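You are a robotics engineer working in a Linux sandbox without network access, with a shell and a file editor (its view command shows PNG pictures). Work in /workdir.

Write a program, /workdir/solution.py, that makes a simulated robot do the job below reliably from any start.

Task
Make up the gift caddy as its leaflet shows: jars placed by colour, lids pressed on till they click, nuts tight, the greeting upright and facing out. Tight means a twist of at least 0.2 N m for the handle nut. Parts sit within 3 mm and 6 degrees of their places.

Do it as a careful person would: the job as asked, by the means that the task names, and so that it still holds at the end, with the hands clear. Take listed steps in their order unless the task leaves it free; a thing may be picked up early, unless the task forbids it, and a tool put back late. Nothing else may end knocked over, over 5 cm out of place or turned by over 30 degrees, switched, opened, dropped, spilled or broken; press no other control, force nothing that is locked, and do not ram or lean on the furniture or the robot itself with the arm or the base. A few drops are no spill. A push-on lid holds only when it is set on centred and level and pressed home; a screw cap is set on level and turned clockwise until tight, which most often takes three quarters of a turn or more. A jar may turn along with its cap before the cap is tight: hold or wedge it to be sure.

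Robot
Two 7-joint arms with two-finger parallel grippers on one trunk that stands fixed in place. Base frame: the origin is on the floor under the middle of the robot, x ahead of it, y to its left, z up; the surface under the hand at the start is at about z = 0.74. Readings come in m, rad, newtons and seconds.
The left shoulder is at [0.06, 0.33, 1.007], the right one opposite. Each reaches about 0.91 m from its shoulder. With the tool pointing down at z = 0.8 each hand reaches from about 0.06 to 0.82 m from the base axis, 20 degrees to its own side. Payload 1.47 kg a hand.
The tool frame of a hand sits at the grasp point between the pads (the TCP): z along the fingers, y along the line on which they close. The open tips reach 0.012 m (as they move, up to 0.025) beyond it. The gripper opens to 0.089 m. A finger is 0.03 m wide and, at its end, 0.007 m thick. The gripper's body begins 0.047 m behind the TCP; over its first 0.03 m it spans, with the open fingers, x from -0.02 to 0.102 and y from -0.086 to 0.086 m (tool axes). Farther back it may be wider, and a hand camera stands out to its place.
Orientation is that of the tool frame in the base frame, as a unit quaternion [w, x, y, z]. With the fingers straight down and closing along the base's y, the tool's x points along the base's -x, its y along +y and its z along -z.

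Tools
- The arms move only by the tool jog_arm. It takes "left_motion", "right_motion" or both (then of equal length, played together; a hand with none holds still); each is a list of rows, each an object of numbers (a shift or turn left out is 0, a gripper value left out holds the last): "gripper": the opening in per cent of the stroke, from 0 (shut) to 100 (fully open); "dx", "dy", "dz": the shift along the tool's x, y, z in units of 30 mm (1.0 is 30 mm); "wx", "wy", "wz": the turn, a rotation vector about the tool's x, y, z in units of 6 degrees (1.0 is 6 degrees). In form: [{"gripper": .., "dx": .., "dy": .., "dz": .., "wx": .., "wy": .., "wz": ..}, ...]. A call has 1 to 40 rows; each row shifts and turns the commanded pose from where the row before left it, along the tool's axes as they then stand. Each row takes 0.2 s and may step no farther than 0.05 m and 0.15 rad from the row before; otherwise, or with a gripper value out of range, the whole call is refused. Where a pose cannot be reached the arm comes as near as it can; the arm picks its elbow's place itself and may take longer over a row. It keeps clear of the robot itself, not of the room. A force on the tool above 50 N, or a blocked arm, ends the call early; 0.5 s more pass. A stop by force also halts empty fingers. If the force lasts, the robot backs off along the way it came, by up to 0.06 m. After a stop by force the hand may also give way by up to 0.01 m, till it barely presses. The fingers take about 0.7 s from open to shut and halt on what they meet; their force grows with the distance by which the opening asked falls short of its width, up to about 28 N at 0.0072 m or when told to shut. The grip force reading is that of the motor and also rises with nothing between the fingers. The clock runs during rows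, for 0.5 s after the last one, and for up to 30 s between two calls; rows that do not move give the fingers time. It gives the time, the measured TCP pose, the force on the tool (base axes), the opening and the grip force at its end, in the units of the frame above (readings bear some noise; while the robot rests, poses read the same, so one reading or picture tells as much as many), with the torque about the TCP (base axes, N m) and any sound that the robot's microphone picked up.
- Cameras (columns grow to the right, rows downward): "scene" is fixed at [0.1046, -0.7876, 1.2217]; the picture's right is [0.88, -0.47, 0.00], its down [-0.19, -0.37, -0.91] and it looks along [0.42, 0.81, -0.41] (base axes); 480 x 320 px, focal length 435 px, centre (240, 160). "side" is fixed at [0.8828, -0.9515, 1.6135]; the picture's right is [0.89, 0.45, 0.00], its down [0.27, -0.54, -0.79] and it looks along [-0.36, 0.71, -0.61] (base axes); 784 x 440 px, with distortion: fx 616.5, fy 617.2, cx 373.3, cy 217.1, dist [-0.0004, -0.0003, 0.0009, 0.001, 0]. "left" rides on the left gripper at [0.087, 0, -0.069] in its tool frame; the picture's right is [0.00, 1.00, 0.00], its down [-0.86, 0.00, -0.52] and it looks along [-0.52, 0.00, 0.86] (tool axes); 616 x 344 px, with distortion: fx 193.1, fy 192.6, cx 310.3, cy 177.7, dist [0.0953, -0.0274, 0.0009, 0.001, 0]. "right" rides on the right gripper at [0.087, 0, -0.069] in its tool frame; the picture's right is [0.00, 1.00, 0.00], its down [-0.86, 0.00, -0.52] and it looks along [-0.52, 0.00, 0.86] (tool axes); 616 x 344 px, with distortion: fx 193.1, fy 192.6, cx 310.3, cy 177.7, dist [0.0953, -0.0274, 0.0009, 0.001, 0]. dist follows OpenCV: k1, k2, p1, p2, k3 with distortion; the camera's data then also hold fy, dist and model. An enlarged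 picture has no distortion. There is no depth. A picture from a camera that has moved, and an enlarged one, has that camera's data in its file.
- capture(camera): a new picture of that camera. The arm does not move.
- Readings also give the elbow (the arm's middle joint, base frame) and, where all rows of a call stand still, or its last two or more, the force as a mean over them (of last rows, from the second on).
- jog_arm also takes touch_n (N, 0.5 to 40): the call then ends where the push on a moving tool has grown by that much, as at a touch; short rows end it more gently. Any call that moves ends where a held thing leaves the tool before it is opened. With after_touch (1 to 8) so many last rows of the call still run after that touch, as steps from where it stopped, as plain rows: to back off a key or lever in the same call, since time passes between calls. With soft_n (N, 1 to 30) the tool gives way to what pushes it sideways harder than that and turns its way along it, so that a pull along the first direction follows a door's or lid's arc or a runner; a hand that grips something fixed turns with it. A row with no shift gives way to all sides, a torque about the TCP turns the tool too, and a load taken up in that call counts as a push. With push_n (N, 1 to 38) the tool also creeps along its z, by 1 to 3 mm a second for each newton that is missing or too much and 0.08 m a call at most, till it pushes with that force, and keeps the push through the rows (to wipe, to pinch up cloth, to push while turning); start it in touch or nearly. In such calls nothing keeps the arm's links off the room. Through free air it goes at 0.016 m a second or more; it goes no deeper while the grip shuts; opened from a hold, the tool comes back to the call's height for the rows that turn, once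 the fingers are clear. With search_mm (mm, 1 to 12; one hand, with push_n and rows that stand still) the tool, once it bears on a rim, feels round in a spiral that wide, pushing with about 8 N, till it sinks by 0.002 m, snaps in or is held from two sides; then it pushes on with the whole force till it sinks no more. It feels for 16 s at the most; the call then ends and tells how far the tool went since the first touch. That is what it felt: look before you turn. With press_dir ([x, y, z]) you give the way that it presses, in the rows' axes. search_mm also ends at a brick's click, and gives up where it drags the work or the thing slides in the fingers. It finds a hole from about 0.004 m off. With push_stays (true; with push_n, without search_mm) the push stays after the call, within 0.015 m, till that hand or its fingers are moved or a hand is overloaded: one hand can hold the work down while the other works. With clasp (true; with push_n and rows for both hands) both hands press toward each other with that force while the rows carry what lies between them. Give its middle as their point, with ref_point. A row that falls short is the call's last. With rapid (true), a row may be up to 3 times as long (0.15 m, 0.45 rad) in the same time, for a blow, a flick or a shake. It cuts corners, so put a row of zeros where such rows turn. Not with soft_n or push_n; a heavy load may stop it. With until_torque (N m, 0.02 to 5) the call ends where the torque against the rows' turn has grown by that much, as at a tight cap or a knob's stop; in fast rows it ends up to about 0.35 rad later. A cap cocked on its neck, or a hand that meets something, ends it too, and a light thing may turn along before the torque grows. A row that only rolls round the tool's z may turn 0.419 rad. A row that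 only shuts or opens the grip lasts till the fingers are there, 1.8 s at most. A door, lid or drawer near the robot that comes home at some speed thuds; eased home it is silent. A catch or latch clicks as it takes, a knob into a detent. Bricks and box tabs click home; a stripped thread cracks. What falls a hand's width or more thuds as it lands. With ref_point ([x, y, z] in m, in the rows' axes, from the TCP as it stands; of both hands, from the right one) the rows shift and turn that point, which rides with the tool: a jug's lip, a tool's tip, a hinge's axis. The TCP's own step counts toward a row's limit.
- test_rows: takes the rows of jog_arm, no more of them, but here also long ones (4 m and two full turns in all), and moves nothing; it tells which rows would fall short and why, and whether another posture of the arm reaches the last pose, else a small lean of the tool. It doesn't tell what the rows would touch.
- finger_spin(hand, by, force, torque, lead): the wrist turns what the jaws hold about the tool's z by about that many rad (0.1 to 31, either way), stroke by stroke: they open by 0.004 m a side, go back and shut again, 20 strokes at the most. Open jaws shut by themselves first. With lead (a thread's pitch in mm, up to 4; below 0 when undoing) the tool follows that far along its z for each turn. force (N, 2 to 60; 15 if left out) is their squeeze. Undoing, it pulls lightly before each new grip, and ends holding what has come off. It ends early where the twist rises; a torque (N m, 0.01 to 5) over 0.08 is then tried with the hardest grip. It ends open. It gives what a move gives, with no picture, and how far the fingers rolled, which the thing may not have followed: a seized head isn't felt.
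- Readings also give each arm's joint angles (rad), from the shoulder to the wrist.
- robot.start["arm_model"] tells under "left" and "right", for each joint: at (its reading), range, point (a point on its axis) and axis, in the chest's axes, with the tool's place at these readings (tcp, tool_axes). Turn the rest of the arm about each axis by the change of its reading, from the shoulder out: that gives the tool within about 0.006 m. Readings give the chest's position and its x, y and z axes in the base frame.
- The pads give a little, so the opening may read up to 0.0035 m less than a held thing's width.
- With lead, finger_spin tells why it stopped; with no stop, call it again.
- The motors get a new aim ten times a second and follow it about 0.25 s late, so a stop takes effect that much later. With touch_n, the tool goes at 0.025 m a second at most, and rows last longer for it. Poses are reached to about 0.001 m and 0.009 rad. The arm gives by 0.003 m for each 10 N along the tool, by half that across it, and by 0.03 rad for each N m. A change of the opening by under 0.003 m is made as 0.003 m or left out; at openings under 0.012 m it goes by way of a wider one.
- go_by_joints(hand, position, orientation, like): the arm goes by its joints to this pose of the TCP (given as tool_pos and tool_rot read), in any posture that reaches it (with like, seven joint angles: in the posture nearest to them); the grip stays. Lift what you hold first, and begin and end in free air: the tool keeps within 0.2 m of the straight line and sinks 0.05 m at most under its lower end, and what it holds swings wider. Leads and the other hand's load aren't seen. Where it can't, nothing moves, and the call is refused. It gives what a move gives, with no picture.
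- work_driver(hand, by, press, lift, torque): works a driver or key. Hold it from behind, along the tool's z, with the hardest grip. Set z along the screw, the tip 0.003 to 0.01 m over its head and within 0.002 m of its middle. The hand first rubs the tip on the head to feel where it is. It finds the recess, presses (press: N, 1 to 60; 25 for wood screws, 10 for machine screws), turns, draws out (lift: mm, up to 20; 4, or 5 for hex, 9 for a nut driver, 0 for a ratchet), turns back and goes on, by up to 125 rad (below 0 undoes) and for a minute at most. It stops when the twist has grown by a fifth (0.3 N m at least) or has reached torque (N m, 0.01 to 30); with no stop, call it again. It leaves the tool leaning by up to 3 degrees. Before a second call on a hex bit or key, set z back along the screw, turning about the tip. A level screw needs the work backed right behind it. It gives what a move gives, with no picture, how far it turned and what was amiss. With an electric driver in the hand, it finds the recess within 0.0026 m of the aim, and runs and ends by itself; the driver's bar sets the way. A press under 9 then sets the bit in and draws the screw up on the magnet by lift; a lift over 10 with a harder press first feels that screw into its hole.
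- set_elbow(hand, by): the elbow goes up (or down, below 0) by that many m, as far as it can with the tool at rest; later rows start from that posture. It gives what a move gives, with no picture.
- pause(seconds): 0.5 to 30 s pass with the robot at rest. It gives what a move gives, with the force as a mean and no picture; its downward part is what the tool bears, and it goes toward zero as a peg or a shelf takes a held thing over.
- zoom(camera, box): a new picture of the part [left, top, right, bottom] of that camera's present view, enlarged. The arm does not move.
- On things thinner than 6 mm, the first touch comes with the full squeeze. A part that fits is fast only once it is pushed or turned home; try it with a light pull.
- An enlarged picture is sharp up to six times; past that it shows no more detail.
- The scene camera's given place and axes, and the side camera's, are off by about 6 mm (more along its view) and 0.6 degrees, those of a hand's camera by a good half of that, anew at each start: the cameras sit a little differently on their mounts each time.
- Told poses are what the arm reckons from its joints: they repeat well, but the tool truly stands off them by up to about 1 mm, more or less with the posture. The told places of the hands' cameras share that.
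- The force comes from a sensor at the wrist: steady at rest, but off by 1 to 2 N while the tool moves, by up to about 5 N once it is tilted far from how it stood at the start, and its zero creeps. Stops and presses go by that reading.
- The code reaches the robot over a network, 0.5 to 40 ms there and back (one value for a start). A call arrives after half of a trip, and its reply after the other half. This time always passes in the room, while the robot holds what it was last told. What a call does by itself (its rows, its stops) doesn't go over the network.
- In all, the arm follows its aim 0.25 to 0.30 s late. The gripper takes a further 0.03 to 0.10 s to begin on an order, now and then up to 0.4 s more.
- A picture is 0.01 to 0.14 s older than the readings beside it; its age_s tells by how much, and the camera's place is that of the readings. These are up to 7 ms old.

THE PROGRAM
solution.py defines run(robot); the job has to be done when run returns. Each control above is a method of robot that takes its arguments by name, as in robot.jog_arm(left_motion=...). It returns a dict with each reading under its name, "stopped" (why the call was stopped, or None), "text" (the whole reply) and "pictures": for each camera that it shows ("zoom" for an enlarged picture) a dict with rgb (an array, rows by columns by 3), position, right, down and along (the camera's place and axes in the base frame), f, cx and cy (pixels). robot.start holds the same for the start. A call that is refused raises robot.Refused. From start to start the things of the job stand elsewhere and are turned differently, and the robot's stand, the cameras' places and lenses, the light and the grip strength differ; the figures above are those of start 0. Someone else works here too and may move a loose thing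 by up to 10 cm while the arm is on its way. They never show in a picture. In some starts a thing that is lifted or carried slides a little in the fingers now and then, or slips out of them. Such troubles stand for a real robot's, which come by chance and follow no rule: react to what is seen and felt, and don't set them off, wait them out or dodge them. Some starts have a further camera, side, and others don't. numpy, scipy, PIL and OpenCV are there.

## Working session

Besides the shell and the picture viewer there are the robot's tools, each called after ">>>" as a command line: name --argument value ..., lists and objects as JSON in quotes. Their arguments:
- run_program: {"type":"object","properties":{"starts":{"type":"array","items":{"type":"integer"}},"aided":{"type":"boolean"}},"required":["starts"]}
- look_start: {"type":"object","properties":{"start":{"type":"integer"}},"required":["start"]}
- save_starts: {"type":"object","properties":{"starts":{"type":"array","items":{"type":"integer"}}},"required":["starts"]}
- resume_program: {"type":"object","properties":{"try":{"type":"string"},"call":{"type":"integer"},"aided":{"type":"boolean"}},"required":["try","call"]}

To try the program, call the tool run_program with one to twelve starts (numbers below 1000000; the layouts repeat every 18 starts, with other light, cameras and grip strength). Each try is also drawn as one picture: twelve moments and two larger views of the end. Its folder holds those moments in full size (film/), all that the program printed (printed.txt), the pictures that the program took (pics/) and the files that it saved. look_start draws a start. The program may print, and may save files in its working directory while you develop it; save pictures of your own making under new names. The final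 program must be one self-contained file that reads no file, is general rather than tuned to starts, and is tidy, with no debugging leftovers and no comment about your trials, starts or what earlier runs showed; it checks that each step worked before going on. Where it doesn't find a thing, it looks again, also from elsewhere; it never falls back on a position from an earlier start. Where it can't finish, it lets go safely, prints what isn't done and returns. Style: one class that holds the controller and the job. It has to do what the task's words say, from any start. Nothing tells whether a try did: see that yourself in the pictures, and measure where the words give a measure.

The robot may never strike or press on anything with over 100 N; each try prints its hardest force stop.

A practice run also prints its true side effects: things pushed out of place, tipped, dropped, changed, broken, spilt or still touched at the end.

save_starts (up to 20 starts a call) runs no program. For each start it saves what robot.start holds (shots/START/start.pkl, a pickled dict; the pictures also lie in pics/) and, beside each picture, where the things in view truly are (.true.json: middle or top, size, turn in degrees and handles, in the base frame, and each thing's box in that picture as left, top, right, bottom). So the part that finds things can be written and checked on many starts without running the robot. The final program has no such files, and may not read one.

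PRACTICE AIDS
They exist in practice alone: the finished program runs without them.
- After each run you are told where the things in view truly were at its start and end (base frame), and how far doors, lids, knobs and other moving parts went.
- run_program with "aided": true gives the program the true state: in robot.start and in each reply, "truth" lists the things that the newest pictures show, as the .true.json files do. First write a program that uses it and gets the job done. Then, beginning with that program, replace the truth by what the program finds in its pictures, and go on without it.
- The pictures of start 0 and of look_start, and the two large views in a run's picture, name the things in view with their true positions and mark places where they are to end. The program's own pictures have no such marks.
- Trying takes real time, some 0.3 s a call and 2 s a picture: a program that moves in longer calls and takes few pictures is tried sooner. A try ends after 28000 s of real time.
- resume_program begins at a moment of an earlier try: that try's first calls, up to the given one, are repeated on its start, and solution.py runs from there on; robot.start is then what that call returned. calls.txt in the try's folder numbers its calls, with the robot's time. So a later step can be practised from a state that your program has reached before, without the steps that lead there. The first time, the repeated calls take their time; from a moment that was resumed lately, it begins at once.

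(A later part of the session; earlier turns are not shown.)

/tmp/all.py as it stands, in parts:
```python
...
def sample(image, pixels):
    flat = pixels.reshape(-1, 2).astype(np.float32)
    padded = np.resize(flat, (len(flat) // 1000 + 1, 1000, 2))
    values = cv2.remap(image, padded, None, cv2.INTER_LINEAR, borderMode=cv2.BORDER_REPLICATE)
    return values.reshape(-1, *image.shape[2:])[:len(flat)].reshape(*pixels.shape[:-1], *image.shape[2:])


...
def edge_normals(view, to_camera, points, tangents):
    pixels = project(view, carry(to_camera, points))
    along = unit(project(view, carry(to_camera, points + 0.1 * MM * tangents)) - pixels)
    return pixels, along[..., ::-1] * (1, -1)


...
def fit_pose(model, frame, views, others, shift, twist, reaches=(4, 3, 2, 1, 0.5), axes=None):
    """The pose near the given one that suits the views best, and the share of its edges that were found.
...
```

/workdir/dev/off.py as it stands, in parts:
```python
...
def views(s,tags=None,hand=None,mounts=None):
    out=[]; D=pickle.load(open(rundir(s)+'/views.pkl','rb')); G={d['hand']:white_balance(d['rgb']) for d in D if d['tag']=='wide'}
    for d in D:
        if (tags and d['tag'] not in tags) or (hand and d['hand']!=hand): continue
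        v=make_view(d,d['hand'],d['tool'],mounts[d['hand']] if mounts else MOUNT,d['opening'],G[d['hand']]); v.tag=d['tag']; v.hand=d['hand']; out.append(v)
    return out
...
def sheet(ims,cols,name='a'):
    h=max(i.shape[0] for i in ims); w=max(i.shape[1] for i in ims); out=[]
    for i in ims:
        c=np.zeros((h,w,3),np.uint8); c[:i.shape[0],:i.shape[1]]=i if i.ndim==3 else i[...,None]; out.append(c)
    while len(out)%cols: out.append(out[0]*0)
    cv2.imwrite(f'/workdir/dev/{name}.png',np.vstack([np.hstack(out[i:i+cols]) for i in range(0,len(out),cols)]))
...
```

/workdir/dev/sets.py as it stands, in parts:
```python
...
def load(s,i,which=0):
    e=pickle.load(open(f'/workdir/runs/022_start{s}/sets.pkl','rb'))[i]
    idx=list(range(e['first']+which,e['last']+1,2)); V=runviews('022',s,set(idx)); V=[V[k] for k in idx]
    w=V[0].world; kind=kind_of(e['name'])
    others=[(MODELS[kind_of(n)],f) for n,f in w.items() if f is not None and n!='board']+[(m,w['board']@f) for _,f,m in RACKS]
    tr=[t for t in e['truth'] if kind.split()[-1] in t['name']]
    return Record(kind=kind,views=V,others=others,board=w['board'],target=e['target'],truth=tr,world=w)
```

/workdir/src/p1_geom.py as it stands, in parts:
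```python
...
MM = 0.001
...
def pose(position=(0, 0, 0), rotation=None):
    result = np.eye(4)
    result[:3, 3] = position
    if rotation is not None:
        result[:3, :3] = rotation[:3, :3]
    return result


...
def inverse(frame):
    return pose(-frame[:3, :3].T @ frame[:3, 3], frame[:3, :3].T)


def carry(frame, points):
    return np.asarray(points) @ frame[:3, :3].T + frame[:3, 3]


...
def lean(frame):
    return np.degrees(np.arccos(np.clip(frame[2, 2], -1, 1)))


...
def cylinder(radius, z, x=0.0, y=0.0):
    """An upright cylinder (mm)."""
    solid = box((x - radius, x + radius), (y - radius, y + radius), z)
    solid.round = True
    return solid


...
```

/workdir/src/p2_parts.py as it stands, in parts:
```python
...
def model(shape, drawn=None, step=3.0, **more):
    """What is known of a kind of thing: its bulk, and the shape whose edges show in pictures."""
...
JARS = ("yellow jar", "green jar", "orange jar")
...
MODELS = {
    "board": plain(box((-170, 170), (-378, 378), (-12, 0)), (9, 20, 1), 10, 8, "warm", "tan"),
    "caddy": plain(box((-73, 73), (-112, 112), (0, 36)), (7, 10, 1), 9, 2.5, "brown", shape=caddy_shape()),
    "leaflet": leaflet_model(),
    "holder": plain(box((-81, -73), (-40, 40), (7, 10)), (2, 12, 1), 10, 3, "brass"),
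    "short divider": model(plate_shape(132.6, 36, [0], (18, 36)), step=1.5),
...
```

View /workdir/dev/a.png

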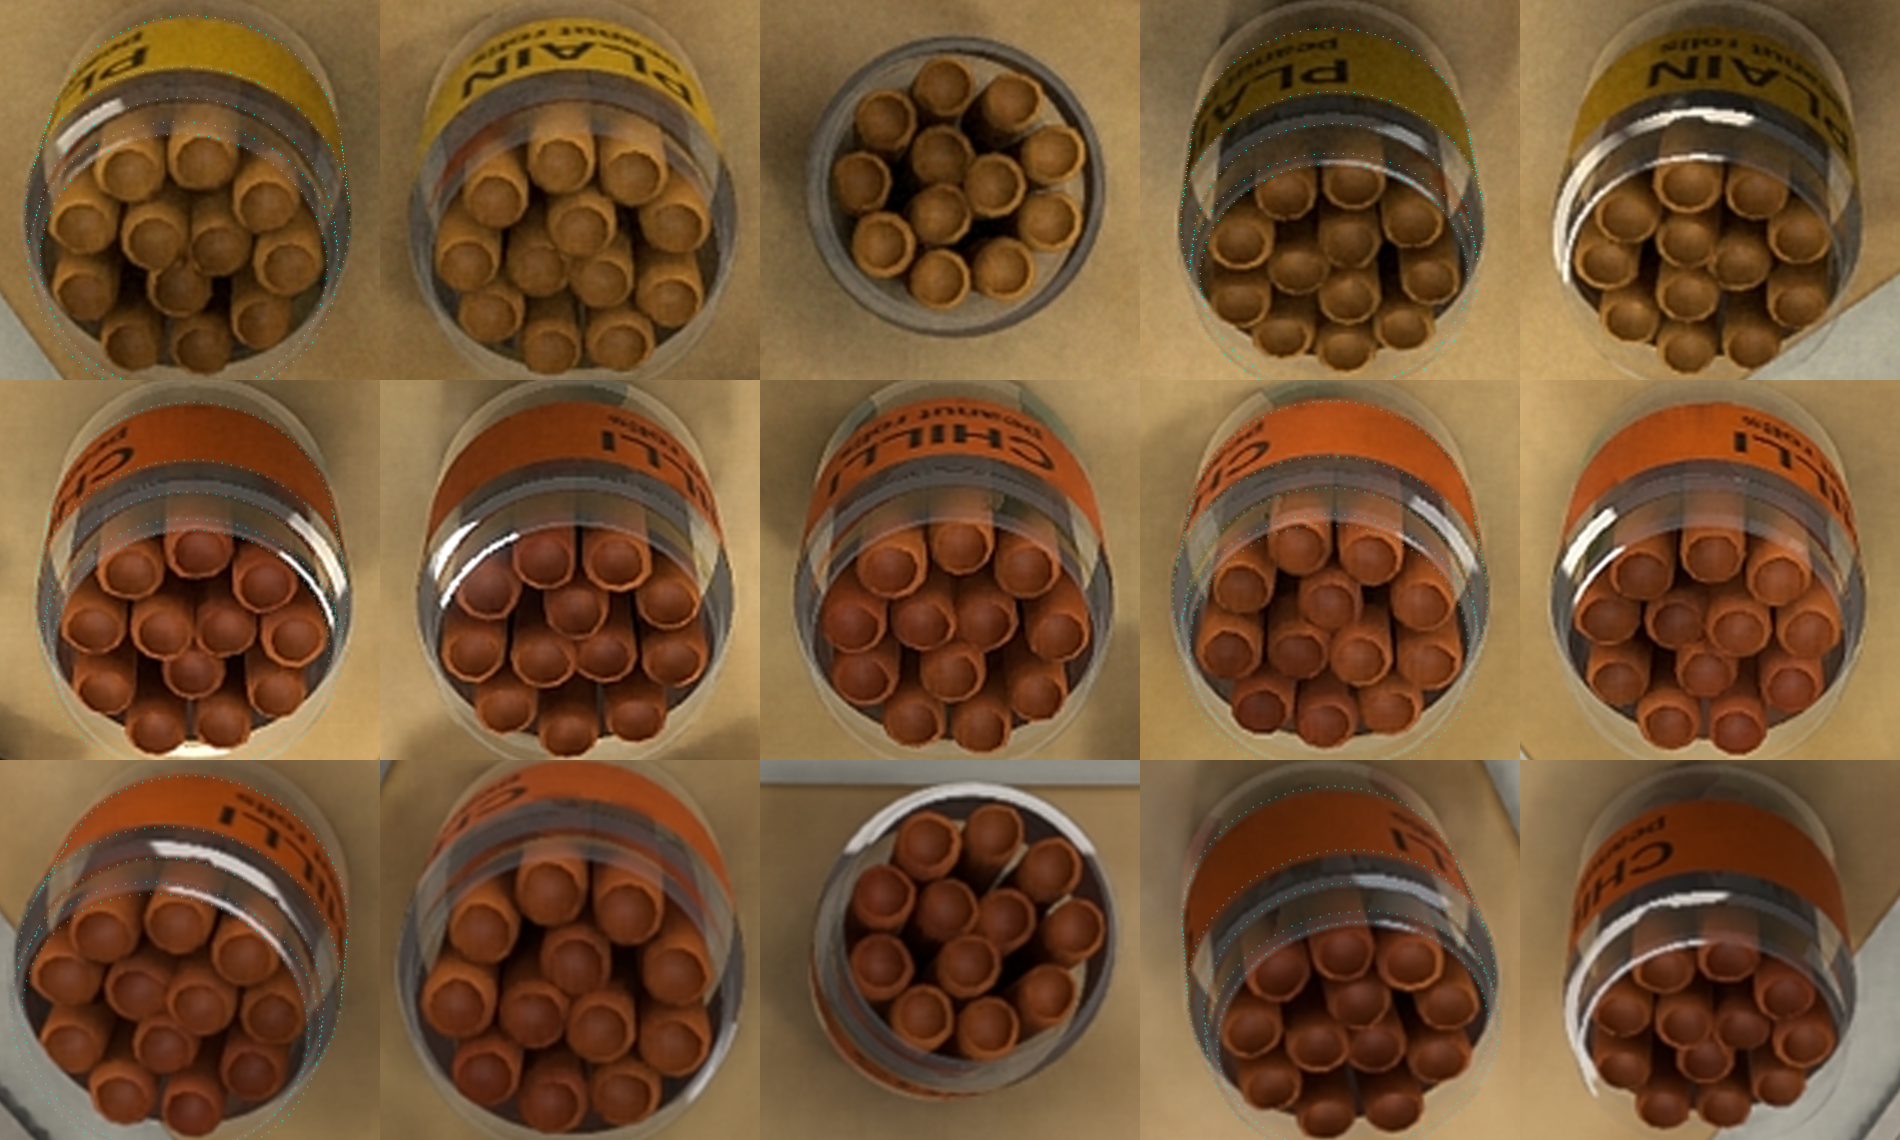

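```bash
cd /workdir/dev; cat > t.py <<'E'
from jar import *
rs=np.arange(17,30,.25); zs=np.arange(-3,64,.5); acc=np.zeros((2,len(zs),len(rs))); n=0
for s,i in((3,1),(14,5),(22,5),(5,1),(5,5),(32,5),(3,5)):
  for which in (1,):
    d=load(s,i,which); m=MODELS[d.kind]
    if not d.truth: continue
    t=min(d.truth,key=lambda t:np.linalg.norm(t['centre']-d.target)); c=np.array(t['centre'])
    if t['tilt']: continue
    f=pose(c-m.middle); f[2,3]=round(f[2,3]*1000)/1000; f[2,3]=.752 if f[2,3]>.746 else .740
    f,fo=fit_pose(m,f,d.views,d.others,(4,4,.01),(.01,.01,.01)); print(err(f,pose(c-m.middle)),round(fo,2))
    for v in d.views:
        ch=inverse(v.camera)@f; eye=carry(inverse(f),v.camera[:3,3]); a0=np.arctan2(eye[1],eye[0])
        gx,gy=(cv2.Sobel(v.tone,cv2.CV_32F,*o,scale=1/8) for o in((1,0),(0,1)))
        for h,A in enumerate((np.radians(np.arange(-85,86,5)),np.radians(np.arange(95,266,5)))):
            a=a0+A; P=np.stack(np.broadcast_arrays(rs[None,:,None]*np.cos(a),rs[None,:,None]*np.sin(a),zs[:,None,None]),-1)*MM
            T=np.broadcast_to(np.stack([-np.sin(a),np.cos(a),0*a],-1),P.shape)
            px,nr=edge_normals(v,ch,P,T)
            g=sample(gx,px)*nr[...,:1]+sample(gy,px)*nr[...,1:]; g2=sample(gx,px)*nr[...,1:]-sample(gy,px)*nr[...,:1]
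            acc[h]+=np.clip(np.sqrt(np.linalg.norm(g,axis=-1))-np.sqrt(np.linalg.norm(g2,axis=-1)),-1,1).mean(-1)
ims=[]
for h in (acc[0],acc[1],acc[0]+acc[1]):
    im=cv2.applyColorMap(np.uint8(np.clip(h/h.max(),0,1)*255),cv2.COLORMAP_TURBO)[::-1]; im=cv2.resize(im,None,fx=6,fy=6,interpolation=0)
    for z in range(0,64,5): cv2.putText(im,str(z),(0,int((zs[-1]-z)*12+8)),0,.4,(255,255,255),1)
    for r in range(18,30,2): cv2.putText(im,str(r),(int((r-17)*24-4),im.shape[0]-4),0,.4,(255,255,255),1)
    ims.append(im)
sheet(ims,3)
E
python3 t.py
```

```text
[ 0.   0.2 -0.2 -0.   0.   0. ] 0.78
[ 0.4 -0.3 -0.3  0.   0.  -0. ] 0.81
[ 0.5 -0.5 -0.2 -0.  -0.  -0. ] 0.82
[ 0.8 -1.7 -0.2  0.  -0.   0. ] 0.55
[ 1.6 -0.3 -0.2 -0.   0.   0. ] 0.49
[ 0.3 -0.2 -0.2  0.   0.   0. ] 0.81
```

View /workdir/dev/a.png

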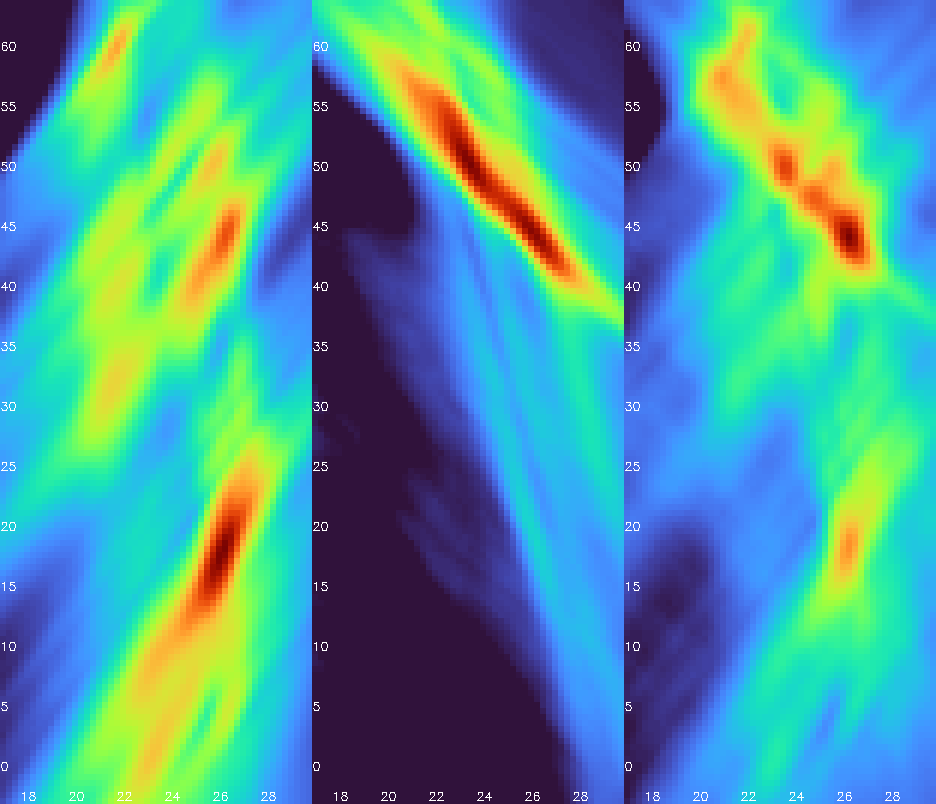

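```bash
cd /workdir/dev; cat > t.py <<'E'
from jar import *
label_=cylinder(26.1,(17.2,43.3)); shape=MODELS[JARS[0]].shape
VAR={'old':MODELS[JARS[0]],'A':model(shape,[label_],1.5),'B':model(shape,[label_,cylinder(21.8,(59.7,59.75))],1.5)}
rng=np.random.default_rng(0); res={}
for s in (3,5,14,22,32,10):
  for i in (1,3,5):
    d=load(s,i,0); e=pickle.load(open(f'/workdir/runs/022_start{s}/sets.pkl','rb'))[i]
    for t in e['truth']:
        c=np.array(t['centre'])
        if 'roll jar' not in t['name'] or t['tilt'] or np.linalg.norm((c-d.target)[:2])>.11: continue
        f=pose(c-[0,0,.02975]); oth=[(m,fr) for m,fr in d.others if np.linalg.norm(carry(fr,m.middle)-c)>.012]
        where='cell' if c[2]>.786 else 'free'
        f0=pose(rng.normal(0,.0015,3)*[1,1,0])@f
        for n,m in VAR.items():
            g,fo=fit_pose(m,f0,d.views,oth,(4,4,4),(8,8,8),(4,3,2,1,.5))
            g1,fo1=fit_pose(m,f0,d.views[i%3*2:][:1],oth,(4,4,.01),(.01,.01,.01),(4,3,2,1,.5,.3))
            ee=(carry(g,m.middle)-c)*1e3
            res.setdefault((where,n),[]).append([np.hypot(*ee[:2]),abs(ee[2]),lean(g),fo,np.linalg.norm((g1-f)[:2,3])*1e3,fo1])
for k,v in sorted(res.items()): v=np.array(v); print(k,len(v),np.median(v,0).round(2),np.percentile(v,90,axis=0).round(2),v[:,[3,5]].min(0).round(2))
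E
python3 t.py
```

```text
('cell', 'A') 12 [0.68 1.05 0.83 0.7  1.02 0.75] [1.2  1.54 3.5  0.78 2.51 0.85] [0.64 0.62]
('cell', 'B') 12 [0.88 0.66 0.74 0.73 0.85 0.74] [1.19 3.3  2.19 0.76 2.44 0.8 ] [0.54 0.51]
('cell', 'old') 12 [0.66 0.42 0.78 0.72 0.79 0.76] [1.58 2.08 3.99 0.77 2.04 0.83] [0.5 0.4]
('free', 'A') 22 [0.82 0.33 0.44 0.84 0.78 0.85] [2.   0.89 1.95 0.89 1.86 0.91] [0.73 0.7 ]
('free', 'B') 22 [0.9  1.06 0.37 0.74 0.92 0.74] [2.19 4.15 1.54 0.81 2.26 0.85] [0.5  0.49]
('free', 'old') 22 [0.76 0.78 1.48 0.64 0.88 0.71] [2.1  4.46 3.87 0.75 2.51 0.8 ] [0.52 0.46]
```

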